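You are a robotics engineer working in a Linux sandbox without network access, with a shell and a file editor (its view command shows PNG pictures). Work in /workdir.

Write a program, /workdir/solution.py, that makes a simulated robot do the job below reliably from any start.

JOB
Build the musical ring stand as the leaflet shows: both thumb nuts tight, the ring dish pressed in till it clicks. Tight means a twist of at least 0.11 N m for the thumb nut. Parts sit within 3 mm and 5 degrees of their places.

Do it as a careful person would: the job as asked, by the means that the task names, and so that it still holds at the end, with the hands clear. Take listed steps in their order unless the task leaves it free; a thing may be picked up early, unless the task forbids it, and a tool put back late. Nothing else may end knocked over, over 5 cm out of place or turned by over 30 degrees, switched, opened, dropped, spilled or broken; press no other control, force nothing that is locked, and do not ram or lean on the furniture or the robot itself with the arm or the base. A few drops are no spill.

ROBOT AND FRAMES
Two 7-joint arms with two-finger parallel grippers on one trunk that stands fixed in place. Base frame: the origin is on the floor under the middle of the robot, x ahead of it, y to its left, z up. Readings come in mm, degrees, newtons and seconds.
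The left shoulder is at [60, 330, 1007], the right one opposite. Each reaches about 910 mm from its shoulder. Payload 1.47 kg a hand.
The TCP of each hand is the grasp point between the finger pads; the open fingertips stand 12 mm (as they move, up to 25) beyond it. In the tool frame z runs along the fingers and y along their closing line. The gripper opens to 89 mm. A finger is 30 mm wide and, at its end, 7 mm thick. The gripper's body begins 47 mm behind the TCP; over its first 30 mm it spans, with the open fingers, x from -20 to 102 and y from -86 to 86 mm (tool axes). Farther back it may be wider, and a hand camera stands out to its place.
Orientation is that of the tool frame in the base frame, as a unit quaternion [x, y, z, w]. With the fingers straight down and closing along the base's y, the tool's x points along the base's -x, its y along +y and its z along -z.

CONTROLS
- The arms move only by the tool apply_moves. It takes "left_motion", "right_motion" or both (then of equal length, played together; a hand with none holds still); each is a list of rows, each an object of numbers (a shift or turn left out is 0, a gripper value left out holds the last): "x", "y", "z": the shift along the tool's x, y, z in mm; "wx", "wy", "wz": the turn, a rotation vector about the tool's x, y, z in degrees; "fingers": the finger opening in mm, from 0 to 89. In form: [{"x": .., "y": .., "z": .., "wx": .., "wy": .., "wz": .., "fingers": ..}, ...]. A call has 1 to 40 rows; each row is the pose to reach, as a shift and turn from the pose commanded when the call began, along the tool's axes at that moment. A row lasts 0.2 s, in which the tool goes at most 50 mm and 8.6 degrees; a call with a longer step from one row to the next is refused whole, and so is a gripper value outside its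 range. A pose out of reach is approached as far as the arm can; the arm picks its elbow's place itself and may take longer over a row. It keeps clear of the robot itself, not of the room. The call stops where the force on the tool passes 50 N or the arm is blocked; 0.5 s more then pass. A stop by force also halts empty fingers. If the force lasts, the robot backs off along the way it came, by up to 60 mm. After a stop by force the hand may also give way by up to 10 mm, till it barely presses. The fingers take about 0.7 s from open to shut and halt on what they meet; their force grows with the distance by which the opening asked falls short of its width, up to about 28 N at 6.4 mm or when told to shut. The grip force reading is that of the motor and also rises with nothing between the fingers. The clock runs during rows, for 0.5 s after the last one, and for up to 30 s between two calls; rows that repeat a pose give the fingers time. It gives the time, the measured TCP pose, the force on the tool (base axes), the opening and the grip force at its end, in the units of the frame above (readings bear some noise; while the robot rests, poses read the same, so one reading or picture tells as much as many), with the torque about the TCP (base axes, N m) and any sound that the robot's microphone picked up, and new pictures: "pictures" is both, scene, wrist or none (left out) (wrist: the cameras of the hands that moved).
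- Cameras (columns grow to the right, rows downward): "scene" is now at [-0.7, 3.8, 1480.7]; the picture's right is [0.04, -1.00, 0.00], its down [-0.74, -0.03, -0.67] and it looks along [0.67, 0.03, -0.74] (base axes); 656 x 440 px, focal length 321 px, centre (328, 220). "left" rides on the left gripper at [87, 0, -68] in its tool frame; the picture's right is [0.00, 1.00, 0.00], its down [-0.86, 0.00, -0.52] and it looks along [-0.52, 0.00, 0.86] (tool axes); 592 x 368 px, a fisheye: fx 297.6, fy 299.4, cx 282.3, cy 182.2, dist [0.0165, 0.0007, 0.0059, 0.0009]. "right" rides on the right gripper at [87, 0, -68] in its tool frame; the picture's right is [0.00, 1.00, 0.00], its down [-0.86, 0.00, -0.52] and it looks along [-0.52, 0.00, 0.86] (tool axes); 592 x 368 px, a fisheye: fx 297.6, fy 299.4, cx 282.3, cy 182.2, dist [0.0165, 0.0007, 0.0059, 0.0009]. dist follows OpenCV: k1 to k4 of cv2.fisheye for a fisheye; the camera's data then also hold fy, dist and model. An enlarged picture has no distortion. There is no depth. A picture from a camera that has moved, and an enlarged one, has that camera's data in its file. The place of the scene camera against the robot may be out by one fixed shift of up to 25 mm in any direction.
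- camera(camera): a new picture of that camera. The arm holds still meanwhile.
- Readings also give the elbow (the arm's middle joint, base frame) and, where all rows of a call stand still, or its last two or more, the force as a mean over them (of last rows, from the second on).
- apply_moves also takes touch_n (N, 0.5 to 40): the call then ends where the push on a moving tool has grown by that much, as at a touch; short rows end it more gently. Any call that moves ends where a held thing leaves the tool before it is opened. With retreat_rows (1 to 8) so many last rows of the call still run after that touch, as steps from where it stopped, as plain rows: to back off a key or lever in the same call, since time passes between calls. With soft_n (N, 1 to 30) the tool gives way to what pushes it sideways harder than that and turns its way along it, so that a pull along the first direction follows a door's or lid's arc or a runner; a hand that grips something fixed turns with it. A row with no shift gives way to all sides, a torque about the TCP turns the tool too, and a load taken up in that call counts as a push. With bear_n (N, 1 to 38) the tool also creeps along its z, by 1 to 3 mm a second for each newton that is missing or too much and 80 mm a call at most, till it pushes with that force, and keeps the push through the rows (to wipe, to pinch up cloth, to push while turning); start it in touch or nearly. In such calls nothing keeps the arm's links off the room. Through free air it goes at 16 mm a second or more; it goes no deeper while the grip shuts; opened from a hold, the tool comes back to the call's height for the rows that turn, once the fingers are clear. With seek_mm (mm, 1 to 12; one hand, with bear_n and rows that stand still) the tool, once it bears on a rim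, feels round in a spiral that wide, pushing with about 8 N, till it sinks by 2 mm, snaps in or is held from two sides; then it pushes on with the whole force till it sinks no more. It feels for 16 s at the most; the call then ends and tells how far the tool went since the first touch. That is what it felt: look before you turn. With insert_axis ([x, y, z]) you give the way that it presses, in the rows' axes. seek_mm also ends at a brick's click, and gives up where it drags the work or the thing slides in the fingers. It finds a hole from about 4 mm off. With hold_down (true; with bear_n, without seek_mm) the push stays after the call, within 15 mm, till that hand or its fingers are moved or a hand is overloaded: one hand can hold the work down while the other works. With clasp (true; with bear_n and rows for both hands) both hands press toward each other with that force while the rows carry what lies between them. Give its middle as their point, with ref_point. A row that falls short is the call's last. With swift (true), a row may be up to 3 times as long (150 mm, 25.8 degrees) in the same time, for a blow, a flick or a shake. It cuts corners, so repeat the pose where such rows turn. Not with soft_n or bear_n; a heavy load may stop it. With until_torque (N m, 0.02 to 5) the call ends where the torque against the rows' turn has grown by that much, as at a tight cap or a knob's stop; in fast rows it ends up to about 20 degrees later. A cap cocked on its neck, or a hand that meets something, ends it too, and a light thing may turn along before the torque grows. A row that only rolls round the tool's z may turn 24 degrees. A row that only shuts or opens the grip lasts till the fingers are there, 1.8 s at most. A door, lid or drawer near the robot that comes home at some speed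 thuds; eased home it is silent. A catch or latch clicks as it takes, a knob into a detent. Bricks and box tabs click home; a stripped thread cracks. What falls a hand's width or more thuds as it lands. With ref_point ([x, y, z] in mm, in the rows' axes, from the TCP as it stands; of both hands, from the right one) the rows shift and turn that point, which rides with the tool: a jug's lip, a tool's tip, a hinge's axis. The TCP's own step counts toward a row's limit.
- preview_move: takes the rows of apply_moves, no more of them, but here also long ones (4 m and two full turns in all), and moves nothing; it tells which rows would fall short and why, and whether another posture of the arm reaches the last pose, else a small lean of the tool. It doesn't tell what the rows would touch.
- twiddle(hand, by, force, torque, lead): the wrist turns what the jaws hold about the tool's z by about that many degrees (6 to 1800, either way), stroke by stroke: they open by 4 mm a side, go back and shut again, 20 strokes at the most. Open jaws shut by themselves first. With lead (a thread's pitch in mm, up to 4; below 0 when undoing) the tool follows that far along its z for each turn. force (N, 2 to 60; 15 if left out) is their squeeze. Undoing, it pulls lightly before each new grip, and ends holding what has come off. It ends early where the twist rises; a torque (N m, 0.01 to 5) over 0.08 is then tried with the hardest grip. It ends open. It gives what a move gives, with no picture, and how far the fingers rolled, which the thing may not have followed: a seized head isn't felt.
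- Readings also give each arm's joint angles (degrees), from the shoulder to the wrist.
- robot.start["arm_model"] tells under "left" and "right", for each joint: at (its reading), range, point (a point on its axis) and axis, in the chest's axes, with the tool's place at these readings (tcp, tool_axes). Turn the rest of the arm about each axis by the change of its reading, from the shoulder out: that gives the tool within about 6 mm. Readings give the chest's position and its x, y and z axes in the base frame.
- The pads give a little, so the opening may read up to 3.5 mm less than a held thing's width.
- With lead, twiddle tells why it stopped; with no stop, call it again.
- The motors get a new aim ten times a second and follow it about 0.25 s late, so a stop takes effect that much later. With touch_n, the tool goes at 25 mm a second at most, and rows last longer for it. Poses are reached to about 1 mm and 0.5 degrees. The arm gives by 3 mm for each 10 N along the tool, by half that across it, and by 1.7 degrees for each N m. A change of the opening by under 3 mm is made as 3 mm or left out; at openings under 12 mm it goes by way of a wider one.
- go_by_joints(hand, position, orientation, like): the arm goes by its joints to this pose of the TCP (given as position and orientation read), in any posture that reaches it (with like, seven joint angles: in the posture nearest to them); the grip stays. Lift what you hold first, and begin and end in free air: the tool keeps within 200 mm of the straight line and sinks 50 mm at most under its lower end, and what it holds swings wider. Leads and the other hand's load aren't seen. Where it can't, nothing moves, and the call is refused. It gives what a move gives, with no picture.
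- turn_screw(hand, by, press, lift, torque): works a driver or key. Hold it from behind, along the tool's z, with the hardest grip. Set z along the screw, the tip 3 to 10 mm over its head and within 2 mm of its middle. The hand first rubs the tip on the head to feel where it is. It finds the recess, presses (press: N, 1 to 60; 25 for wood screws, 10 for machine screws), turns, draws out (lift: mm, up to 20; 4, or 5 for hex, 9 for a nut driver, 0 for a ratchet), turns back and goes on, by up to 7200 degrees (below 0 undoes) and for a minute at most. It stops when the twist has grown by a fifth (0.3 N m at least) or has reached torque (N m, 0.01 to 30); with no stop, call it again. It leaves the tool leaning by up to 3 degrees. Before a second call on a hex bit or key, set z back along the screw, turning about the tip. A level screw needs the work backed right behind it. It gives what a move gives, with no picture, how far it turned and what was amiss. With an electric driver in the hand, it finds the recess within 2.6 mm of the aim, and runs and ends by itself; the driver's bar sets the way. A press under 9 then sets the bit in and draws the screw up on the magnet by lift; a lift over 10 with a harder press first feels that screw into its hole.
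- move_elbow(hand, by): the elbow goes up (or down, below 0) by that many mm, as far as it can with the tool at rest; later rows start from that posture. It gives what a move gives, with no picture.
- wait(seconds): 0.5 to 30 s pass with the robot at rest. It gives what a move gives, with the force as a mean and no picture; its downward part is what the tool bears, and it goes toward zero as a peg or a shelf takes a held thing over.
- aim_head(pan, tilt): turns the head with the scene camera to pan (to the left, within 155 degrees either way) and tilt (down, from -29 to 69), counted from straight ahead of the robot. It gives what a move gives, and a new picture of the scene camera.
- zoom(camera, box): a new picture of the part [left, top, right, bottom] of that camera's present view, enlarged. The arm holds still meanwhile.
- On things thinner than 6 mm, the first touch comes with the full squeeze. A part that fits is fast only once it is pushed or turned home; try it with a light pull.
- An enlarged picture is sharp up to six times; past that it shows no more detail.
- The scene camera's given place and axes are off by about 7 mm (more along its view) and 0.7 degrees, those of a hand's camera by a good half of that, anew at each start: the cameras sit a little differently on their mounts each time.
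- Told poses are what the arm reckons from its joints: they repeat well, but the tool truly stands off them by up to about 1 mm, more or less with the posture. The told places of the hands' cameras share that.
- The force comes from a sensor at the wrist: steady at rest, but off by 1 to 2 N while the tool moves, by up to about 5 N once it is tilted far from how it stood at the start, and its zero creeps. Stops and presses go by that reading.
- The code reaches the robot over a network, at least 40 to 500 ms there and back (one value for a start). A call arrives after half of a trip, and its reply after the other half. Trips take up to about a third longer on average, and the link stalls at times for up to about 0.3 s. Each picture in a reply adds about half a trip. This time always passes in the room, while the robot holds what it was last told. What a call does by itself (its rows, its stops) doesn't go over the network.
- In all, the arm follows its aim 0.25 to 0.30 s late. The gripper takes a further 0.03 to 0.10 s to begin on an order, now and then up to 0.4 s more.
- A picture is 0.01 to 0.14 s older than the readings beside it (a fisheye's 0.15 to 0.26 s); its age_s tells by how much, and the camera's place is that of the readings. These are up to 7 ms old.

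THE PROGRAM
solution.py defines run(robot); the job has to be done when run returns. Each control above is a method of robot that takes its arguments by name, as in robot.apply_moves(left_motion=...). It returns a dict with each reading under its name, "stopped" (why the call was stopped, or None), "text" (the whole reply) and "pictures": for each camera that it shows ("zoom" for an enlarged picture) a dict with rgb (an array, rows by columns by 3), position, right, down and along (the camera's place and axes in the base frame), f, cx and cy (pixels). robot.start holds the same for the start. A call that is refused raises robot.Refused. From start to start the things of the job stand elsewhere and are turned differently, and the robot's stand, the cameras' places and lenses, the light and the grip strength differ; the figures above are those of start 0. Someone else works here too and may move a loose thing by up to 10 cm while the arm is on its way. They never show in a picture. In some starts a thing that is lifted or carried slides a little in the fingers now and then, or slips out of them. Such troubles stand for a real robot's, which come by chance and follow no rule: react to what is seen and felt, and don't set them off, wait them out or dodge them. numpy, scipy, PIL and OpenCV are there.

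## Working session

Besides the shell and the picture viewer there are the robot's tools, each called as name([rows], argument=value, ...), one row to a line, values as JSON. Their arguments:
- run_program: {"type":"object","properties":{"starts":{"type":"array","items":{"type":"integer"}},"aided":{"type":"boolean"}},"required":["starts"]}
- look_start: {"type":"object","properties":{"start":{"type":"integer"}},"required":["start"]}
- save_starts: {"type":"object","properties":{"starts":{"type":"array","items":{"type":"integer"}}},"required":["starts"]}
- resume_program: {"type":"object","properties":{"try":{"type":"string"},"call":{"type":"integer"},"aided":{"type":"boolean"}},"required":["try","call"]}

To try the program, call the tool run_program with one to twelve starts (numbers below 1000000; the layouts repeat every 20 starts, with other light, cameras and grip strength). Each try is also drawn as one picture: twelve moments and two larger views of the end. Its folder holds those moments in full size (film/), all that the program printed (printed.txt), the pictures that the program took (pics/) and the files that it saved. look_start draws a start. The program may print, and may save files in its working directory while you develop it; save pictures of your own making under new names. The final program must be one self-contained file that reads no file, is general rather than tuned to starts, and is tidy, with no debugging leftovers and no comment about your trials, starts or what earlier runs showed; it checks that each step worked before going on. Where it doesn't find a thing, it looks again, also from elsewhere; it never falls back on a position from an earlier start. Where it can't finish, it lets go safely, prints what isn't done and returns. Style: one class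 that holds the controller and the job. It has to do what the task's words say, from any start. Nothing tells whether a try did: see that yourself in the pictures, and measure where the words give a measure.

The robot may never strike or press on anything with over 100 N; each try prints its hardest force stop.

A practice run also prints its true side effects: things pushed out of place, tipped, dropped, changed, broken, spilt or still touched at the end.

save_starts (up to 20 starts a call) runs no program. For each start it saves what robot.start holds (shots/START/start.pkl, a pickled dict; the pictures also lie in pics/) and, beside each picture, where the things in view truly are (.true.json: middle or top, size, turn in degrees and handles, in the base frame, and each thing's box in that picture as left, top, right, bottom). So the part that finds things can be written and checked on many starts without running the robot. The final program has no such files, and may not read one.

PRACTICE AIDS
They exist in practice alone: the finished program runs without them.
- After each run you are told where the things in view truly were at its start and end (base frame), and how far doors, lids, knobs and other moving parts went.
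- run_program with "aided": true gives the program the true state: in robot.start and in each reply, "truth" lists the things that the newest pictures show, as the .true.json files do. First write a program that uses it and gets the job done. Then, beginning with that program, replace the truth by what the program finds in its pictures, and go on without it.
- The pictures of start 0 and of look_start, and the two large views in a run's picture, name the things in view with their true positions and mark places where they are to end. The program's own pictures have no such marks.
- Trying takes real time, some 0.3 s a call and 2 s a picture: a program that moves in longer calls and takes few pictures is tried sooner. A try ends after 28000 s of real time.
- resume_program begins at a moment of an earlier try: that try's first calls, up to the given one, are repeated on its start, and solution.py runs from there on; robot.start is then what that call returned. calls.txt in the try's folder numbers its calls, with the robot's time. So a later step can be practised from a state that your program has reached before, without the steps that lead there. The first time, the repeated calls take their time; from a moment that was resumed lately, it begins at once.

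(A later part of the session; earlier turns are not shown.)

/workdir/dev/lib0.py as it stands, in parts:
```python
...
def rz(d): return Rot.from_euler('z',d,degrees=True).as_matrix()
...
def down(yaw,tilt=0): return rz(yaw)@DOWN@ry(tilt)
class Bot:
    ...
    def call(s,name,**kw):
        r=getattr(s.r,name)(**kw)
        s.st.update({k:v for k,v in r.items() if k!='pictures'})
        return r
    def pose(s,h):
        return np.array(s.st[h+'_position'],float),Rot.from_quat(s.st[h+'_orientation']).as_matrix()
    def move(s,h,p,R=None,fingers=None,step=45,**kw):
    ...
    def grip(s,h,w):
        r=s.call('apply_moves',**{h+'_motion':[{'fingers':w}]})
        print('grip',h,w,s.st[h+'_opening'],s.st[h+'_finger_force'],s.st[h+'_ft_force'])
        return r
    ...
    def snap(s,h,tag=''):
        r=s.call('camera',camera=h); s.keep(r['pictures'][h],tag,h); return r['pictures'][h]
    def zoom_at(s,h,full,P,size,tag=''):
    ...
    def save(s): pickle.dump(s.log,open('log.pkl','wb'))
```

```bash
cd /workdir; ls runs/003_start0; head -16 runs/003_start0/printed.txt; cat > dev/mont.py <<'EOF'
import sys
from PIL import Image
def mont(ims,cols,out,scale=1.0):
    ims=[Image.open(i) if isinstance(i,str) else (i if isinstance(i,Image.Image) else Image.fromarray(i)) for i in ims]
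    ims=[i.resize((int(i.width*scale),int(i.height*scale)),Image.LANCZOS) if scale!=1 else i for i in ims]
    W=max(i.width for i in ims);H=max(i.height for i in ims)
    o=Image.new('RGB',(W*cols,H*((len(ims)+cols-1)//cols)))
    for k,i in enumerate(ims): o.paste(i,((k%cols)*W,(k//cols)*H))
    o.save(out)
if __name__=='__main__':
    mont(sys.argv[4:],int(sys.argv[1]),sys.argv[2],float(sys.argv[3]))
EOF
ls runs/003_start0/pics/*zoom.png | tr '\n' ' '; cat runs/003_start0/pics/003_zoom.json; Z=(runs/003_start0/pics/*zoom.png); python3 dev/mont.py 3 /tmp/a.png 1 ${Z[@]:0:6};  python3 dev/mont.py 3 /tmp/b.png 1 ${Z[@]:7:6}
```

```text
calls.txt
film
film.png
log.pkl
pics
printed.txt
solution.py
move left [673.4  92.  889.8] err [ 0.  -0.3  1.2] [0.23 0.11 0.11] None [43.0, 47.3, -35.9, 68.1, 26.7, 72.7, -171.6] [0.1, 0.2, 0.8] 88.8
zoom plinth [125, 86, 437, 280] 1.66 times; it has an f, cx and cy of its own (592, 592, 3)
move left [677.8 108.3 889.8] err [ 0.  -1.1 -0.8] [-0.25 -0.05 -0.27] None [-4.9, 48.4, 40.8, 69.2, -30.6, 72.8, -175.4] [0.1, 0.0, 0.0] 88.8
zoom plinth [126, 85, 439, 279] 1.66 times; it has an f, cx and cy of its own (592, 592, 3)
move left [556.2 158.  845.4] err [-0.2  0.1 -1.1] [ 0.23 -0.23  0.11] None [-19.3, 24.8, 41.9, 113.2, -21.8, 49.8, -145.7] [-0.4, -0.3, 0.1] 88.8
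zoom nut [230, 151, 331, 214] 5.78 times; it has an f, cx and cy of its own (592, 592, 3)
move left [564.  169.1 845.4] err [-2.4 -1.7  0.4] [-0.09  0.07 11.59] None [-43.0, 94.6, 105.5, 106.6, -90.0, 106.2, -175.4] [0.1, -0.3, 0.1] 88.8
zoom nut [232, 151, 333, 213] 5.79 times; it has an f, cx and cy of its own (592, 592, 3)
move left [709.4 300.  879.8] err [-0.4  1.3  0. ] [-0.23  0.23  0.34] None [-35.3, 87.6, 106.8, 68.5, -93.7, 106.6, -146.7] [-0.3, 0.4, 0.2] 88.8
zoom cover [124, 87, 436, 280] 1.66 times; it has an f, cx and cy of its own (592, 592, 3)
move left [536. 348. 917.] err [ 0.9 -0.1 -1.2] [ 0.11 -0.23 -0.34] None [-66.2, 93.7, 115.4, 113.4, -83.2, 114.7, -132.5] [-0.1, -0.3, 0.4] 88.8
zoom panes [127, 86, 435, 277] 1.69 times; it has an f, cx and cy of its own (592, 592, 3)
move left [557.5 385.2 917. ] err [ -7.4 -12.6   0. ] [-0.1   0.06 20.74] None [-65.3, 96.5, 117.7, 109.8, -86.6, 118.1, -175.4] [-0.1, -0.4, 0.1] 88.8
zoom panes [126, 81, 435, 273] 1.68 times; it has an f, cx and cy of its own (592, 592, 3)
move right [ 500 -300 1000] err [ 0.3 -0.8  0.1] [0. 0. 0.] None [-55.7, -12.0, 55.4, 118.4, 10.6, 68.9, 175.2] [0.1, -0.5, -0.3] 88.8
move right [ 580.2 -237.   845.4] err [-0.4  1.   0.1] [0.   0.11 0.11] None [-116.2, -35.7, 118.9, 110.7, 37.8, 56.6, 164.7] [0.1, 0.3, -0.2] 88.8
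runs/003_start0/pics/003_zoom.png runs/003_start0/pics/007_zoom.png runs/003_start0/pics/010_zoom.png runs/003_start0/pics/014_zoom.png runs/003_start0/pics/017_zoom.png runs/003_start0/pics/021_zoom.png runs/003_start0/pics/024_zoom.png runs/003_start0/pics/029_zoom.png runs/003_start0/pics/033_zoom.png runs/003_start0/pics/036_zoom.png runs/003_start0/pics/040_zoom.png runs/003_start0/pics/043_zoom.png runs/003_start0/pics/047_zoom.png {"position": [585.9, 91.6, 956.7], "right": [-0.0029, 1.0, 0.0007], "down": [0.8556, 0.0022, 0.5177], "along": [0.5177, 0.0021, -0.8556], "f": 495.4, "cx": 298.8, "cy": 294.1, "age_s": 0.198}
```

View /tmp/a.png

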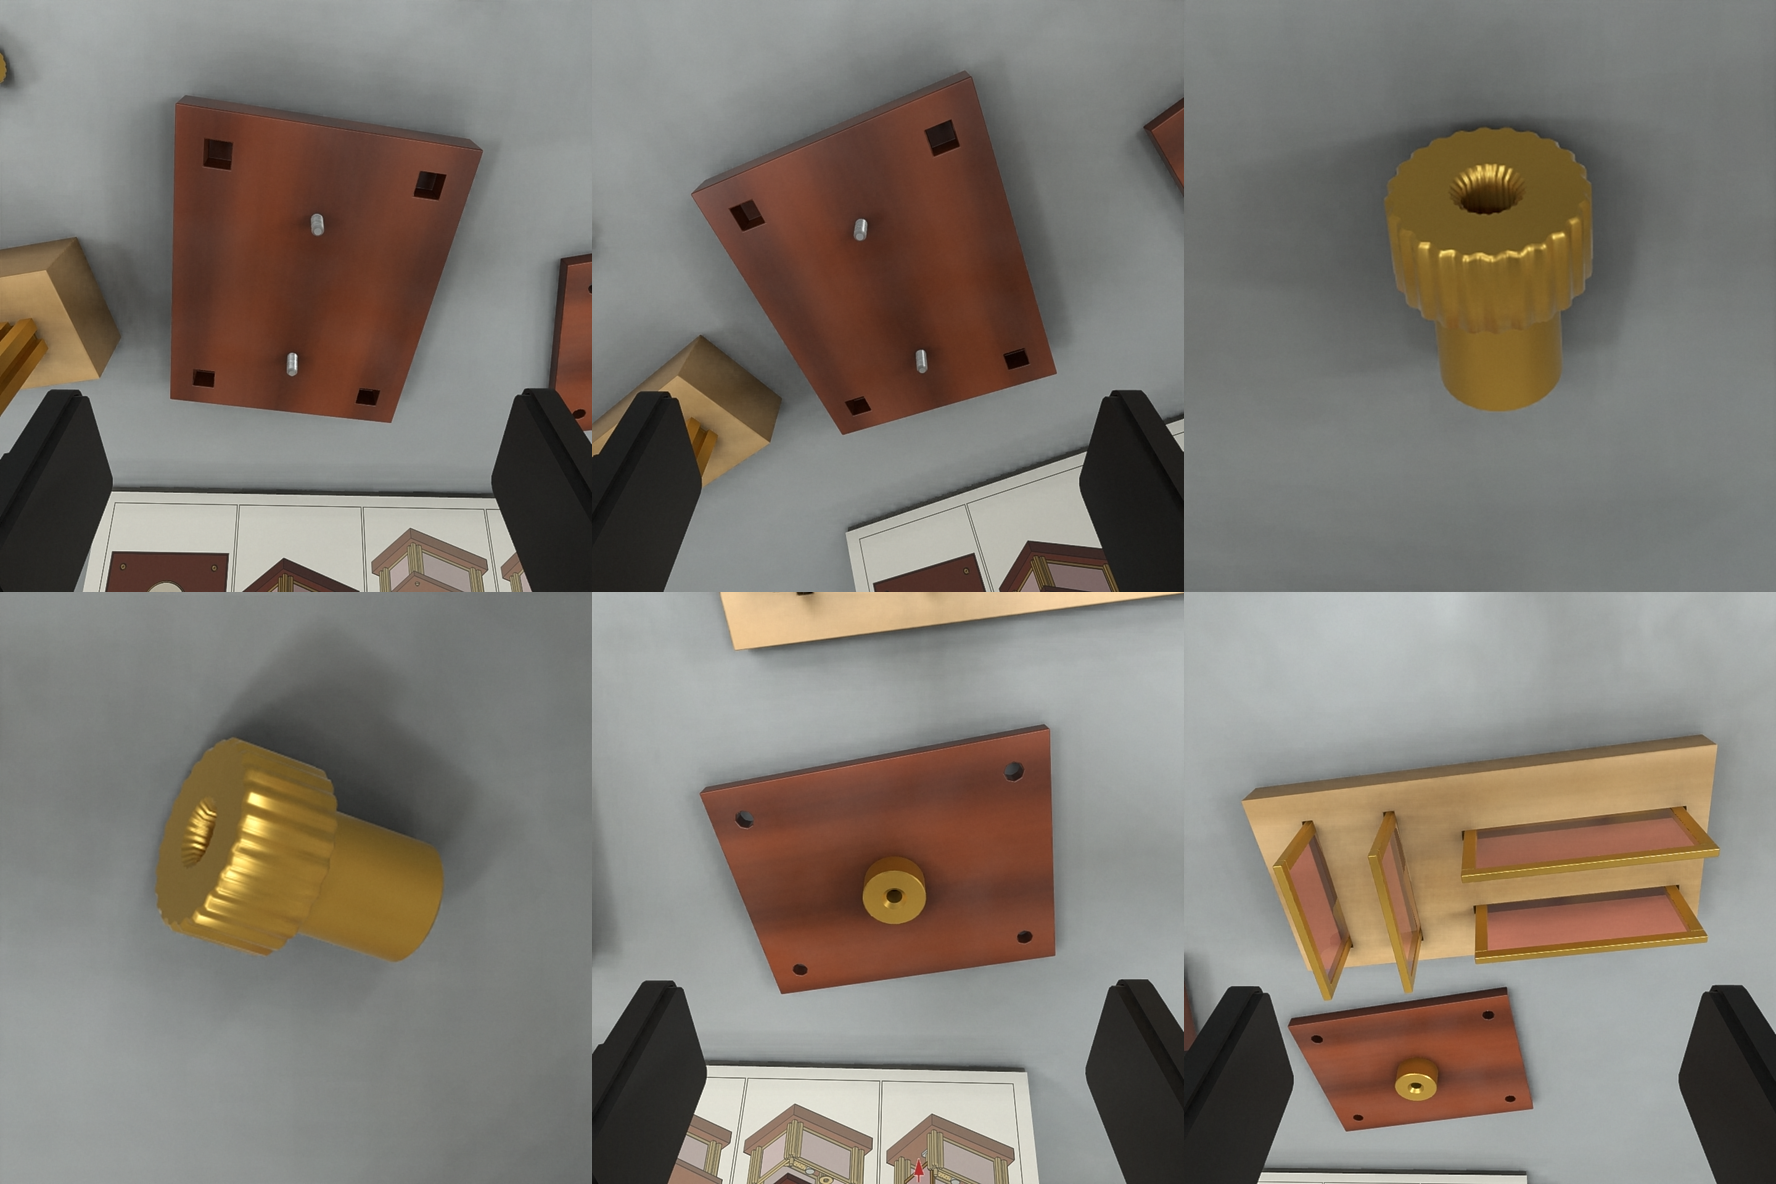

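View /tmp/b.png

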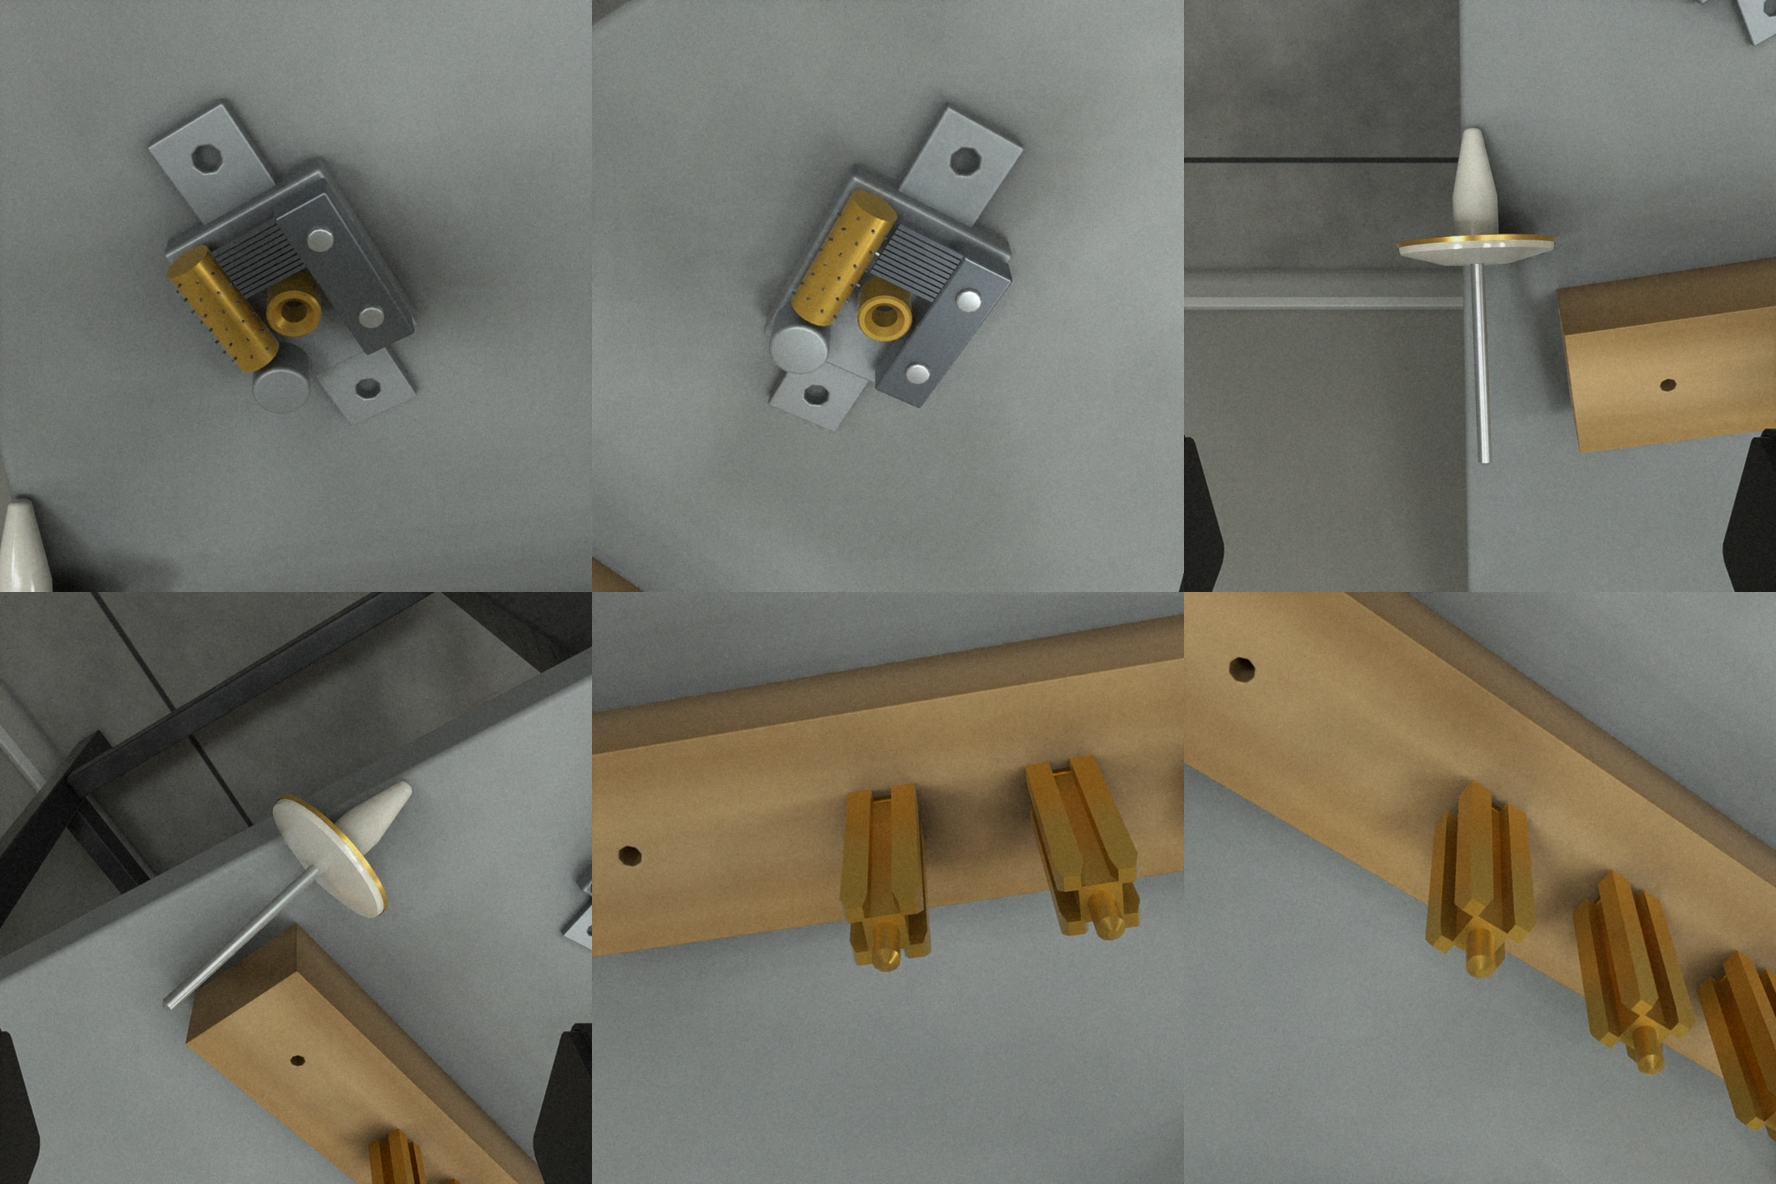

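```bash
cd /workdir/dev
cat > kin0.py <<'EOF'
def fk(model,q):
    q=np.atleast_2d(q); N=len(q)
    R=np.tile(np.eye(3),(N,1,1)); t=np.tile([0,0,1007.],(N,1))
    pts=[];axs=[]
    for j in range(7):
        a=np.array(model['axis'][j]); a=a/np.linalg.norm(a); c=np.array(model['point'][j])
        pts.append(R@c+t); axs.append(R@a)
        Rj=Rot.from_rotvec(np.radians(q[:,j]-model['at'][j])[:,None]*a).as_matrix()
        t=t+np.einsum('nij,nj->ni',R,c-Rj@c); R=R@Rj
    return R@np.array(model['tcp'])+t,R@np.array(model['tool_axes']).T,np.stack(pts,1),np.stack(axs,1)
def ik(model,p,R,q0,home=None,it=80):
    q=np.atleast_2d(np.array(q0,float)).copy()
    for i in range(it):
        P,RR,pts,axs=fk(model,q)
        e=np.c_[(p-P)/300,Rot.from_matrix(R@RR.transpose(0,2,1)).as_rotvec()]
        J=np.concatenate([np.cross(axs,P[:,None]-pts)/300,axs],2).transpose(0,2,1)
        Ji=J.transpose(0,2,1)@np.linalg.inv(J@J.transpose(0,2,1)+1e-3*np.eye(6))
        d=np.einsum('nij,nj->ni',Ji,e)
        if home is not None and i<it-10:
            g=np.radians(home-q)*np.array([0,0,1,0,0,0,0])*0.5
            d+=g-np.einsum('nij,nj->ni',Ji@J,g)
        d*=np.minimum(1,0.3/np.abs(d).max(1))[:,None]
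        q+=np.degrees(d)
    return q,e
EOF
cat > /tmp/t.py <<'EOF'
exec(open('lib0.py').read());exec(open('kin0.py').read())
np.set_printoptions(precision=1,suppress=True,linewidth=150)
for s in range(20):
    st=pickle.load(open(f'../shots/{s}/start.pkl','rb'))
    print(s,st['left_joint angles'],st['right_joint angles'])
st=pickle.load(open('../shots/0/start.pkl','rb'))
for h,sg in (('left',1),('right',-1)):
    m=st['arm_model'][h]
    print(fk(m,np.zeros(7))[0],fk(m,np.zeros(7))[1],fk(m,np.zeros(7))[3])
    for j3 in (0,20,-20):
        home=np.array([0,0,j3,90,0,90,0.])
        q,e=ik(m,np.array([550,sg*50,900.]),down(180),home,home); print(h,q,e,fk(m,q)[2][0,3])
EOF
python3 /tmp/t.py
```

```text
0 [53.1, -29.6, -42.6, 130.0, -20.4, 73.6, -159.6] [-3.5, 8.6, -31.3, 99.2, 4.7, 73.4, 144.1]
1 [84.7, -44.1, -47.7, 123.4, -31.0, 89.8, -133.4] [-47.2, -15.6, 13.5, 113.4, 3.6, 81.8, 145.3]
2 [50.9, -17.4, -12.9, 113.7, -3.9, 83.4, -140.9] [97.0, -42.7, -57.4, 110.9, -35.0, 94.5, -135.1]
3 [40.8, -11.7, -13.5, 113.5, -2.8, 77.9, -151.8] [82.4, -27.7, -47.1, 114.1, -20.0, 85.8, -139.7]
4 [68.2, -21.5, -39.0, 121.5, -13.8, 75.9, -145.4] [77.4, -26.0, -45.7, 121.2, -18.7, 78.3, -141.4]
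5 [103.1, -34.1, -74.3, 118.4, -34.0, 74.9, -138.1] [-52.8, 42.0, 82.4, 93.8, -42.1, 82.1, -146.0]
6 [39.9, -13.3, -13.7, 118.5, -3.3, 74.3, -152.6] [-37.6, 8.0, -3.6, 103.1, 0.5, 69.0, 138.6]
7 [13.7, 4.1, 16.9, 104.2, -1.3, 71.8, -149.1] [88.7, -48.8, -57.8, 125.4, -39.6, 86.9, -135.0]
8 [36.3, -24.1, -15.3, 119.9, -6.2, 83.5, -157.0] [49.9, -16.7, -11.9, 116.7, -3.5, 79.7, -140.8]
9 [57.4, -13.3, -28.8, 118.6, -6.6, 73.2, -148.8] [-25.4, 8.3, -18.7, 102.8, 2.9, 69.3, 135.1]
10 [39.3, -13.7, -14.0, 124.1, -3.5, 69.2, -153.1] [-12.3, 8.5, -31.3, 92.1, 4.5, 80.6, 136.0]
11 [-58.9, -23.6, 45.1, 121.3, 17.0, 76.3, 159.7] [6.3, 5.9, 22.4, 96.8, -2.3, 77.8, -151.0]
12 [-63.1, -41.7, 38.8, 126.5, 24.7, 88.4, 147.2] [5.0, 24.4, 32.8, 85.1, -13.4, 74.4, -141.0]
13 [70.2, -40.5, -43.6, 121.8, -26.5, 89.9, -145.6] [49.0, -9.3, -20.4, 119.7, -3.4, 69.2, -149.9]
14 [39.6, -14.6, -13.9, 117.1, -3.6, 77.0, -152.9] [78.1, -37.0, -47.1, 127.8, -26.6, 80.5, -137.7]
15 [-92.6, -23.9, 64.1, 119.1, 22.3, 73.1, 142.6] [-70.9, -20.6, 39.3, 114.6, 13.0, 81.8, 144.7]
16 [60.1, -32.6, -32.8, 120.3, -17.0, 88.0, -148.0] [-45.9, -15.3, 9.2, 112.5, 2.4, 82.6, 142.9]
17 [81.8, -34.9, -45.6, 116.8, -24.2, 89.3, -137.9] [-47.6, -15.6, 10.6, 117.9, 2.9, 77.5, 142.0]
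18 [80.4, -27.1, -45.9, 114.4, -19.2, 85.5, -140.5] [-9.4, 8.9, -29.6, 102.3, 4.7, 70.0, 139.6]
19 [76.6, -17.4, -46.2, 122.1, -13.1, 70.5, -143.6] [74.2, -41.7, -42.6, 126.1, -26.8, 87.4, -139.0]
[[ -41.1  330.2 1889.2]] [[[-1. -0. -0.]
  [ 0. -1.  0.]
  [-0.  0.  1.]]] [[[ 0.  0. -1.]
  [ 0.  1.  0.]
  [ 0. -0. -1.]
  [ 0.  1.  0.]
  [ 0.  0. -1.]
  [ 0.  1.  0.]
  [ 0. -0. -1.]]]
left [[ 29.8  21.5   0.  100.1   0.   58.4  29.8]] [[ 0.  0.  0. -0. -0.  0.]] [ 195.6  252.5 1260.4]
left [[ 12.5  22.7  20.  100.   -8.9  58.9  35.6]] [[ 0.  0. -0. -0. -0. -0.]] [ 210.8  278.3 1258.3]
left [[ 47.1  22.7 -20.  100.    8.9  58.9  23.9]] [[-0. -0. -0. -0. -0. -0.]] [ 181.1  226.3 1258.3]
[[ -41.  -329.9 1889.4]] [[[-1. -0. -0.]
  [ 0. -1. -0.]
  [-0. -0.  1.]]] [[[ 0.  0.  1.]
  [ 0.  1.  0.]
  [ 0. -0.  1.]
  [-0.  1.  0.]
  [ 0. -0.  1.]
  [-0.  1.  0.]
  [-0. -0.  1.]]]
right [[ 29.7  21.5   0.  100.2  -0.   58.4  29.7]] [[-0.  0. -0.  0.  0. -0.]] [ 195.5 -252.5 1260.5]
right [[ 12.4  22.6  20.  100.1  -8.9  58.8  35.6]] [[-0.  0. -0.  0. -0. -0.]] [ 210.7 -278.3 1258.5]
right [[ 47.   22.6 -20.  100.1   8.8  58.8  23.9]] [[-0.  0.  0. -0.  0.  0.]] [ 181.  -226.3 1258.5]
```

```bash
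cd /workdir/dev && cat > e2.py <<'EOF'
def joints(b,h,p,R,home=None):
    m=b.r.start['arm_model'][h]
    home=np.array([0,0,0,90,0,90,0.]) if home is None else home
    q,e=ik(m,np.array(p,float),R,home,home)
    t0=b.st['t']
    r=b.call('go_by_joints',hand=h,position=[float(x) for x in p],orientation=[float(x) for x in Rot.from_matrix(R).as_quat()],like=[float(x) for x in q[0]])
    print('joints',h,np.round(q[0]),'->',b.st[h+'_joint angles'],np.round(b.pose(h)[0]-p,1),b.st['t']-t0,r['stopped'])
def run(robot):
    b=Bot(robot)
    try:
        joints(b,'left',[500,250,1000],down(180))
        joints(b,'right',[500,-300,1050],down(180))
        # accuracy of small moves
        p0=np.array([560,230,900.]);R0=down(180)
        b.move('left',p0,R0)
        for i in range(3): b.move('left',p0,R0)
        for d in ([0.3,0,0],[0,0.3,0],[0,0,-0.3],[1,0,0],[0,-1,0],[0,0,-10],[0,0,-10],[0,0,20]):
            p0=p0+d; b.move('left',p0,R0)
        for d in ([0,0,-10],[0,0,-10],[0,0,20]):
            p0=p0+d; b.move('left',p0,R0,step=2)
        r=b.call('wait',seconds=1); print(r['text'])
        # table touches
        b.move('left',[470,130,800],down(180))
        for w in (89,60,40,20,0):
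            b.grip('left',w)
            r=b.move('left',[470,130,740],down(180),touch_n=3); print(r['text'] if w==89 else b.pose('left')[0])
            b.move('left',[470,130,790],down(180))
            b.snap('left','fingers%d'%w)
        b.grip('left',89)
        b.move('left',[480,100,950],down(180))
        R=down(90,-90)@rz(180) 
        R=down(90,90)
        b.move('left',[480,60,930],R)
        Rr=down(250,31.2); 
        b.move('right',np.array([480,90,1250])-Rr@[87,0,-68],Rr)
        for w in (89,40,0):
            b.grip('left',w); f=b.snap('right','side'); b.zoom_at('right',f,[480,120,930],150,'side%d'%w)
        b.move('left',[480,60,930],R@rz(90))
        f=b.snap('right','side'); b.zoom_at('right',f,[480,120,930],190,'sidex')
        r=b.call('aim_head',pan=15,tilt=50)
    finally:
        b.save()
EOF
cat lib0.py kin0.py e2.py > ../solution.py
```

```text
(no output)
```

run_program(starts=[0])

```text
start 0: the program ran to its end; ended at 78 s after 56 calls; force stops 0; side effects: none; picture: runs/004_start0/film.png
truly, at the start (base frame, mm): wooden plinth middle [706.0, 92.0, 757.0], turned 171.0 degrees; music movement middle [592.0, -237.0, 749.0], turned -149.0 degrees; pillar middle [720.0, -35.0, 803.0], turned -80.0 degrees; pillar middle [728.0, -80.0, 803.0], turned -80.0 degrees; pillar middle [736.0, -126.0, 803.0], turned -80.0 degrees; pillar middle [744.0, -171.0, 803.0], turned -80.0 degrees; long pane middle [552.0, 390.0, 774.0], turned -84.0 degrees; long pane middle [595.0, 395.0, 774.0], turned -84.0 degrees; short pane middle [583.0, 306.0, 774.0], turned 6.0 degrees; short pane middle [588.0, 266.0, 774.0], turned 6.0 degrees; wooden cover middle [742.0, 300.0, 751.0], turned -79.0 degrees; thumb nut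 middle [568.0, 158.0, 750.0], turned 3.0 degrees; thumb nut middle [612.0, -40.0, 750.0], turned -69.0 degrees; ring dish middle [716.0, -313.0, 773.0], turned -139.0 degrees; pane holder middle [579.0, 348.0, 749.0], turned -84.0 degrees
truly, at the end (base frame, mm): wooden plinth middle [706.0, 92.0, 757.0], turned 171.0 degrees; music movement middle [592.0, -237.0, 749.0], turned -149.0 degrees; pillar middle [720.0, -35.0, 803.0], turned -80.0 degrees; pillar middle [728.0, -80.0, 803.0], turned -80.0 degrees; pillar middle [736.0, -126.0, 803.0], turned -80.0 degrees; pillar middle [744.0, -171.0, 803.0], turned -80.0 degrees; long pane middle [552.0, 390.0, 774.0], turned -84.0 degrees; long pane middle [595.0, 395.0, 774.0], turned -84.0 degrees; short pane middle [583.0, 306.0, 774.0], turned 6.0 degrees; short pane middle [588.0, 266.0, 774.0], turned 6.0 degrees; wooden cover middle [742.0, 300.0, 751.0], turned -79.0 degrees; thumb nut middle [568.0, 158.0, 750.0], turned 3.0 degrees; thumb nut middle [612.0, -40.0, 750.0], turned -69.0 degrees; ring dish middle [716.0, -313.0, 773.0], turned -139.0 degrees; pane holder middle [579.0, 348.0, 749.0], turned -84.0 degrees; pillar holder middle [739.0, -144.0, 757.0], turned -80.0 degrees
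 40 39.9 0.0 [0.4, 0.0, 0.3]
move left [470 130 740] err [ 0.1  0.2 24.2] [-0.34 -0.11  0.  ] stopped in row 2 (left hand): the force on the tool changed by as much as was asked; the commanded pose now lies on the row's line, as far along as the tool got [19.5, 18.3, 6.1, 131.9, -3.5, 29.8, 28.4] [-0.3, 0.0, 1.5] 39.9
[470.1 130.2 764.2]
move left [470 130 790] err [0.6 0.1 0.5] [0.11 0.11 0.  ] None [19.5, 14.7, 6.4, 131.2, -2.9, 34.3, 28.1] [-0.1, -0.4, 0.0] 39.9
grip left 20 19.9 0.0 [-0.5, 0.0, 0.2]
move left [470 130 740] err [ 0.4  0.1 25.4] [0.11 0.23 0.  ] stopped in row 2 (left hand): the force on the tool changed by as much as was asked; the commanded pose now lies on the row's line, as far along as the tool got [19.8, 18.3, 6.0, 131.4, -3.7, 30.6, 28.7] [-0.3, 0.2, 1.4] 19.9
[470.4 130.1 765.4]
move left [470 130 790] err [-1.2  0.  -0.1] [ 0.11 -0.34  0.  ] None [19.7, 14.4, 6.4, 131.9, -3.3, 33.7, 28.6] [-0.3, -0.4, 0.4] 19.9
grip left 0 0.0 22.6 [-0.2, 0.0, 0.0]
move left [470 130 740] err [-0.6 -0.3 24.5] [ 0.23 -0.23  0.  ] stopped in row 2 (left hand): the force on the tool changed by as much as was asked; the commanded pose now lies on the row's line, as far along as the tool got [20.0, 18.2, 5.9, 131.8, -4.2, 30.0, 29.2] [-0.8, 0.2, 1.6] 0.0
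[469.4 129.7 764.5]
move left [470 130 790] err [-0.1  0.1 -0.7] [-0.46  0.23  0.  ] None [18.9, 14.8, 6.8, 131.4, -2.3, 34.0, 27.4] [-0.2, 0.4, -0.1] 0.0
grip left 89 88.8 0.1 [-0.4, 0.0, 0.2]
move left [480 100 950] err [-0.4 -0.5 -0.3] [0. 0. 0.] None [20.1, 2.7, 8.8, 116.7, -0.5, 60.6, 29.2] [-0.4, -0.2, -0.2] 88.8
move left [480  60 930] err [0.3 0.3 0.6] [-0.    0.   -0.23] None [20.6, 21.9, -18.3, 130.7, 96.2, 94.2, -151.2] [0.6, 4.4, -2.0] 88.8
move right [ 466.6   53.2 1146.8] err [0.2 0.2 0.4] [0.09 0.24 0.03] None [25.5, -4.4, 11.6, 103.0, 21.0, 56.2, -40.5] [0.3, 0.9, 0.6] 88.8
grip left 89 88.8 0.0 [0.6, 4.4, -2.1]
zoom side89 [162, 87, 385, 226] 2.45 times; it has an f, cx and cy of its own (592, 592, 3)
grip left 40 39.9 0.0 [0.6, 4.4, -2.0]
zoom side40 [162, 87, 385, 226] 2.45 times; it has an f, cx and cy of its own (592, 592, 3)
grip left 0 0.0 22.4 [0.8, 4.6, -1.8]
zoom side0 [162, 87, 385, 226] 2.45 times; it has an f, cx and cy of its own (592, 592, 3)
move left [480  60 930] err [-0.3 -0.2  0.1] [ 0.4  -0.    0.16] None [-73.0, 101.8, 79.2, 137.5, -20.3, 24.4, -175.4] [0.7, 4.3, -2.3] 0.0
zoom sidex [132, 69, 415, 244] 1.84 times; it has an f, cx and cy of its own (592, 592, 3)
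```

```bash
cd /workdir; D=$(ls -d runs/* | tail -1); cat $D/printed.txt | cut -c1-200;  python3 dev/mont.py 2 /tmp/a.png 1 $D/pics/*zoom.png
```

```text
joints left [ 10.  -5.   0. 117.   0.  68.  10.] -> [14.3, -5.3, -3.8, 117.4, -0.4, 68.0, 11.0] [-0.1  0.2 -0.6] 4.2 None
joints right [  4.  -7.   0. 111.  -0.  76.   4.] -> [4.5, -7.4, -0.5, 111.3, 0.0, 76.1, 4.0] [0.2 0.4 0.3] 3.7 None
move left [560. 230. 900.] err [ 0.2 -0.6  0.9] [-0.34  0.11 -0.34] None [14.3, 11.7, -3.2, 113.7, 1.1, 54.6, 10.2] [0.0, -0.2, 0.5] 88.8
move left [560. 230. 900.] err [ 0.3 -0.3 -0.7] [ 0.23 -0.    0.23] None [14.5, 11.8, -3.3, 113.9, 0.5, 54.4, 11.2] [0.2, 0.3, 0.4] 88.8
move left [560. 230. 900.] err [0.  0.3 0.3] [ 0.23 -0.    0.23] None [14.5, 11.7, -3.3, 113.9, 0.6, 54.5, 11.2] [-0.5, 0.1, 0.1] 88.8
move left [560. 230. 900.] err [0.  0.4 0.3] [-0.34  0.   -0.34] None [14.2, 11.6, -3.2, 114.0, 1.1, 54.3, 10.1] [0.0, 0.2, 0.4] 88.8
move left [560.3 230.  900. ] err [-0.2  0.  -0.6] [ 0.23 -0.    0.23] None [14.5, 11.7, -3.3, 114.0, 0.5, 54.3, 11.2] [0.1, 0.1, 0.0] 88.8
move left [560.3 230.3 900. ] err [-0.1 -0.2  0.2] [-0.34  0.   -0.34] None [14.2, 11.6, -3.2, 114.0, 1.1, 54.3, 10.1] [0.0, -0.4, 0.2] 88.8
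move left [560.3 230.3 899.7] err [-0.2 -0.4  0.5] [ 0.23 -0.    0.23] None [14.5, 11.6, -3.3, 113.9, 0.5, 54.5, 11.2] [0.0, 0.0, 0.3] 88.8
move left [561.3 230.3 899.7] err [ 0.3  0.7 -0.8] [ 0.23 -0.    0.23] None [14.4, 12.0, -3.3, 113.7, 0.6, 54.4, 11.0] [-0.3, 0.0, 0.2] 88.8
move left [561.3 229.3 899.7] err [ 0.1 -0.3  0.5] [-0.34  0.   -0.34] None [14.3, 11.9, -3.2, 113.7, 1.1, 54.4, 10.2] [0.0, -0.1, 0.1] 88.8
move left [561.3 229.3 889.7] err [-0.3 -0.5 -0.8] [ 0.23 -0.   -0.34] None [14.5, 12.7, -3.1, 114.5, 0.6, 52.8, 10.8] [0.2, 0.0, 0.3] 88.8
move left [561.3 229.3 879.7] err [0.2 0.3 0.9] [-0.34 -0.23  0.34] None [10.0, 13.3, 1.3, 115.4, -0.1, 51.1, 11.8] [0.1, -0.4, 0.0] 88.8
move left [561.3 229.3 899.7] err [-0.4  0.1 -0.8] [ 0.23 -0.23  0.  ] None [10.2, 11.8, 1.3, 114.0, -0.6, 54.0, 11.8] [-0.1, 0.1, 0.0] 88.8
move left [561.3 229.3 889.7] err [0.9 0.2 0.6] [0.23 0.34 0.  ] None [10.1, 13.0, 1.3, 113.8, -0.5, 53.6, 11.7] [0.0, -0.1, 0.2] 88.8
move left [561.3 229.3 879.7] err [-0.3 -0.1  0.5] [-0.34 -0.23  0.  ] None [10.0, 13.2, 1.4, 115.4, -0.1, 51.1, 11.3] [-0.2, 0.0, -0.1] 88.8
move left [561.3 229.3 899.7] err [ 0.  -0.3 -0.1] [ 0.23 -0.23  0.  ] None [10.2, 11.9, 1.4, 113.8, -0.6, 54.2, 11.8] [-0.2, 0.1, 0.3] 88.8
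t: 28.4
left_position: [561.2, 229.0, 899.2]
left_orientation: [1.0, 0.0, 0.001, -0.002]
left_ft_force: [-0.5, 0.0, 0.4]
left_mean force: [-0.28, -0.06, 0.38]
left_ft_torque: [0.01, -0.07, -0.01]
left_opening: 88.8
left_finger_force: 0.1
left_joint angles: [10.2, 11.9, 1.4, 113.8, -0.6, 54.2, 11.9]
left_elbow: [170.2, 309.0, 1283.0]
right_position: [500.3, -299.9, 1049.9]
right_orientation: [1.0, -0.001, -0.001, -0.001]
right_ft_force: [0.2, 0.1, -0.1]
right_mean force: [0.2, 0.06, 0.01]
right_ft_torque: [-0.01, 0.04, 0.0]
right_opening: 88.8
right_finger_force: 0.0
right_joint angles: [4.5, -7.4, -0.6, 111.3, 0.1, 76.1, 4.0]
right_elbow: [74.1, -328.9, 1304.0]
chest position: [0.0, 0.0, 1007.0]
chest axes: [[1.0, 0.0, 0.0], [0.0, 1.0, 0.0], [0.0, 0.0, 1.0]]
head pan, tilt: [2.2, 47.7]
move left [470 130 800] err [0.  0.6 0.5] [-0.23  0.23  0.11] None [19.2, 13.2, 6.7, 131.2, -2.2, 35.8, 27.5] [0.0, 0.2, 0.4] 88.8
grip left 89 88.8 0.1 [0.0, 0.2, 0.2]
move left [470 130 740] err [ 0.2  0.  12.5] [0.11 0.34 0.  ] stopped in row 2 (left hand): the force on the tool changed by as much as was asked; the commanded pose now lies on the row's line, as far
t: 34.1
left_position: [470.2, 130.0, 752.5]
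left_orientation: [1.0, 0.0, -0.003, -0.001]
left_ft_force: [-0.8, 0.7, 1.3]
left_ft_torque: [-0.06, -0.05, -0.03]
left_opening: 88.8
left_finger_force: 0.9
left_joint angles: [20.0, 20.3, 5.7, 131.3, -4.1, 28.8, 29.0]
left_elbow: [199.9, 272.9, 1264.0]
right_position: [500.3, -299.9, 1049.9]
right_orientation: [1.0, -0.001, -0.001, -0.001]
right_ft_force: [-0.2, 0.2, -0.1]
right_ft_torque: [-0.02, -0.03, 0.01]
right_opening: 88.8
right_finger_force: 0.1
right_joint angles: [4.5, -7.4, -0.6, 111.3, 0.1, 76.1, 4.0]
right_elbow: [74.9, -328.8, 1304.0]
left joints allow a turn about the tool's z of: [240.0, -190.0]
chest position: [0.0, 0.0, 1007.0]
chest axes: [[1.0, 0.0, 0.0], [0.0, 1.0, 0.0], [0.0, 0.0, 1.0]]
head pan, tilt: [2.2, 47.7]
stopped in row 2 (left hand): the force on the tool changed by as much as was asked; the commanded pose now lies on the row's line, as far along as the tool got
move left [470 130 790] err [-0.6  0.   0. ] [ 0.23 -0.23  0.  ] None [19.8, 14.5, 6.2, 131.8, -3.3, 33.7, 28.6] [-0.1, -0.5, 0.1] 88.8
grip left 60 60.1 0.0 [-0.2, -0.3, 0.2]
move left [470 130 740] err [-0.7 -0.4 21.2] [ 0.23 -0.11  0.  ] stopped in row 2 (left hand): the force on the tool changed by as much as was asked; the commanded pose now lies on the row's line, as 
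[469.3 129.6 761.2]
move left [470 130 790] err [-0.2  0.8 -0.1] [-0.46 -0.23  0.  ] None [19.2, 14.4, 6.6, 131.9, -2.5, 33.5, 27.7] [0.3, 0.4, 0.3] 60.1
grip left 40 39.9 0.0 [0.4, 0.0, 0.3]
move left [470 130 740] err [ 0.1  0.2 24.2] [-0.34 -0.11  0.  ] stopped in row 2 (left hand): the force on the tool changed by as much as was asked; the commanded pose now lies on the row's line, as 
[470.1 130.2 764.2]
move left [470 130 790] err [0.6 0.1 0.5] [0.11 0.11 0.  ] None [19.5, 14.7, 6.4, 131.2, -2.9, 34.3, 28.1] [-0.1, -0.4, 0.0] 39.9
grip left 20 19.9 0.0 [-0.5, 0.0, 0.2]
move left [470 130 740] err [ 0.4  0.1 25.4] [0.11 0.23 0.  ] stopped in row 2 (left hand): the force on the tool changed by as much as was asked; the commanded pose now lies on the row's line, as far
[470.4 130.1 765.4]
move left [470 130 790] err [-1.2  0.  -0.1] [ 0.11 -0.34  0.  ] None [19.7, 14.4, 6.4, 131.9, -3.3, 33.7, 28.6] [-0.3, -0.4, 0.4] 19.9
grip left 0 0.0 22.6 [-0.2, 0.0, 0.0]
move left [470 130 740] err [-0.6 -0.3 24.5] [ 0.23 -0.23  0.  ] stopped in row 2 (left hand): the force on the tool changed by as much as was asked; the commanded pose now lies on the row's line, as 
[469.4 129.7 764.5]
move left [470 130 790] err [-0.1  0.1 -0.7] [-0.46  0.23  0.  ] None [18.9, 14.8, 6.8, 131.4, -2.3, 34.0, 27.4] [-0.2, 0.4, -0.1] 0.0
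grip left 89 88.8 0.1 [-0.4, 0.0, 0.2]
move left [480 100 950] err [-0.4 -0.5 -0.3] [0. 0. 0.] None [20.1, 2.7, 8.8, 116.7, -0.5, 60.6, 29.2] [-0.4, -0.2, -0.2] 88.8
move left [480  60 930] err [0.3 0.3 0.6] [-0.    0.   -0.23] None [20.6, 21.9, -18.3, 130.7, 96.2, 94.2, -151.2] [0.6, 4.4, -2.0] 88.8
move right [ 466.6   53.2 1146.8] err [0.2 0.2 0.4] [0.09 0.24 0.03] None [25.5, -4.4, 11.6, 103.0, 21.0, 56.2, -40.5] [0.3, 0.9, 0.6] 88.8
grip left 89 88.8 0.0 [0.6, 4.4, -2.1]
zoom side89 [162, 87, 385, 226] 2.45 times; it has an f, cx and cy of its own (592, 592, 3)
grip left 40 39.9 0.0 [0.6, 4.4, -2.0]
zoom side40 [162, 87, 385, 226] 2.45 times; it has an f, cx and cy of its own (592, 592, 3)
grip left 0 0.0 22.4 [0.8, 4.6, -1.8]
zoom side0 [162, 87, 385, 226] 2.45 times; it has an f, cx and cy of its own (592, 592, 3)
move left [480  60 930] err [-0.3 -0.2  0.1] [ 0.4  -0.    0.16] None [-73.0, 101.8, 79.2, 137.5, -20.3, 24.4, -175.4] [0.7, 4.3, -2.3] 0.0
zoom sidex [132, 69, 415, 244] 1.84 times; it has an f, cx and cy of its own (592, 592, 3)
```

View /tmp/a.png

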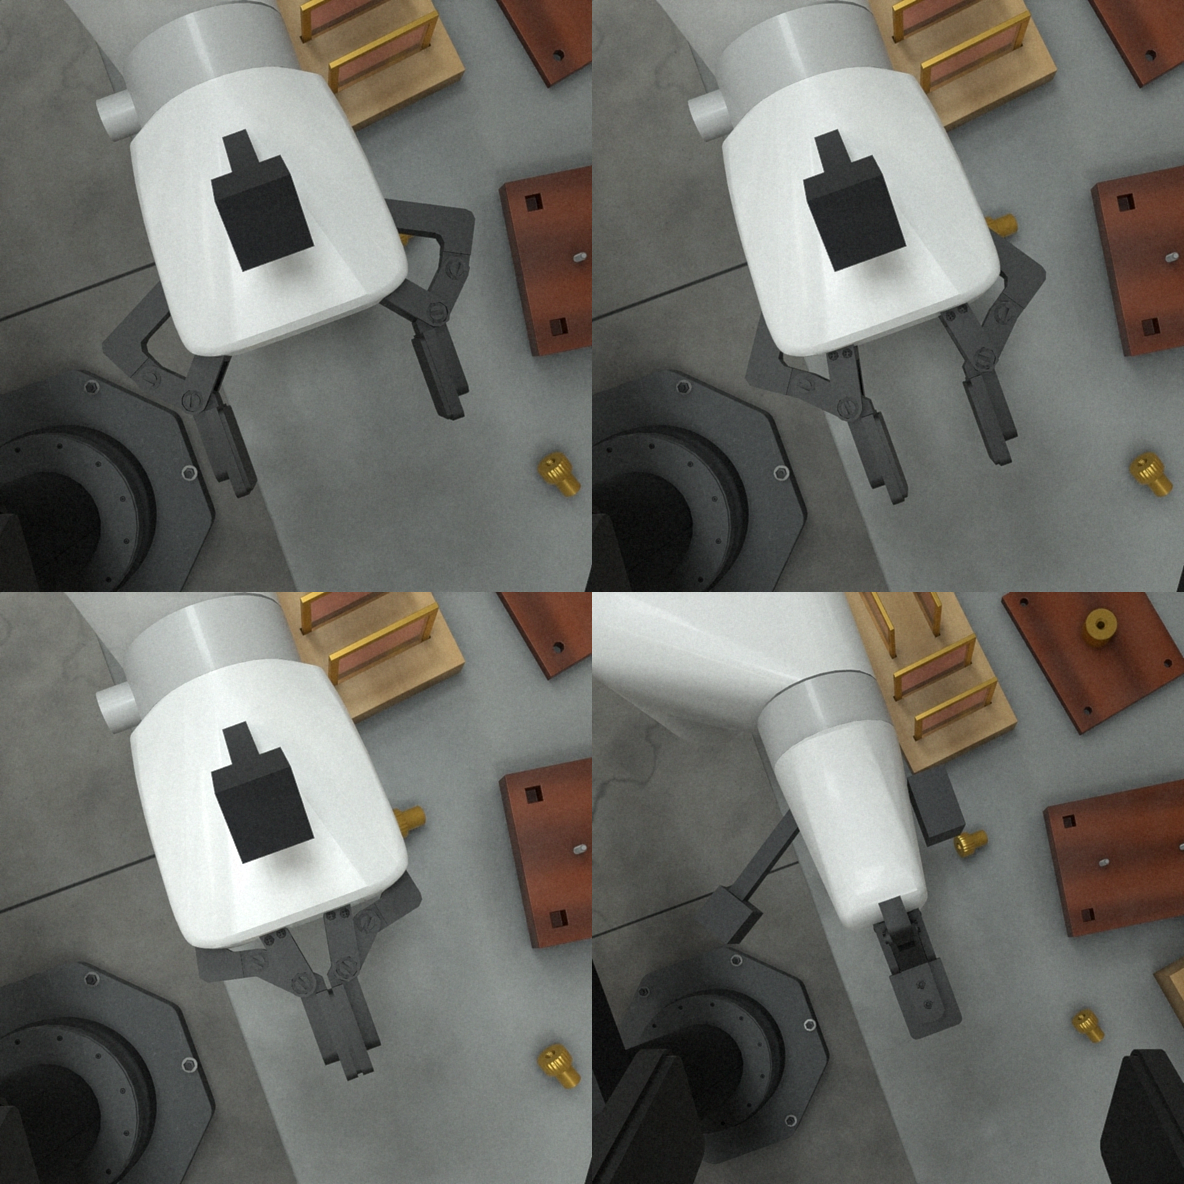

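```bash
cd /workdir/dev
python3 - <<'EOF'
s=open('e2.py').read()
open('kin0.py','a').write(s[:s.index('def run')])
EOF
cat > e3.py <<'EOF'
def run(robot):
    b=Bot(robot)
    joints(b,'left',[560,130,900],down(180))
    p0,R0=np.array([560,130,900.]),down(180)
    c=np.zeros(6)
    def step(d,hold=0,n=1):
        d=np.array(d,float); c[:]+=d
        rows=[dict(zip(('x','y','z','wx','wy','wz'),map(float,d*min(i+1,n)/n))) for i in range(n+hold)]
        b.call('apply_moves',left_motion=rows)
        p,R=b.pose('left')
        a=np.r_[R0.T@(p-p0),Rot.from_matrix(R0.T@R).as_rotvec(degrees=True)]
        print(' '.join('%.1f'%x for x in c),'|',' '.join('%5.2f'%x for x in a-c),'|',*b.st['left_joint angles'])
    step([0]*6); step([0]*6,5)
    for i in range(5): step([.3,0,0,0,0,0])
    for i in range(5): step([-.3,0,0,0,0,0])
    for i in range(4): step([0,.3,0,0,0,0])
    for i in range(4): step([0,-.3,0,0,0,0])
    for i in range(3): step([0,0,0,0,0,.2])
    for i in range(3): step([0,0,0,0,0,-.2])
    for i in range(4): step([0,0,5,0,0,0])
    step([0,0,-20,0,0,0])
    for i in range(4): step([0,0,5,0,0,0],4,3)
    step([0,0,-20,0,0,0],6)
    step([0,0,20,0,0,0],0,10)
    step([0,0,-20,0,0,0],0,10)
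EOF
cat lib0.py kin0.py e3.py > ../solution.py
```

```text
(no output)
```

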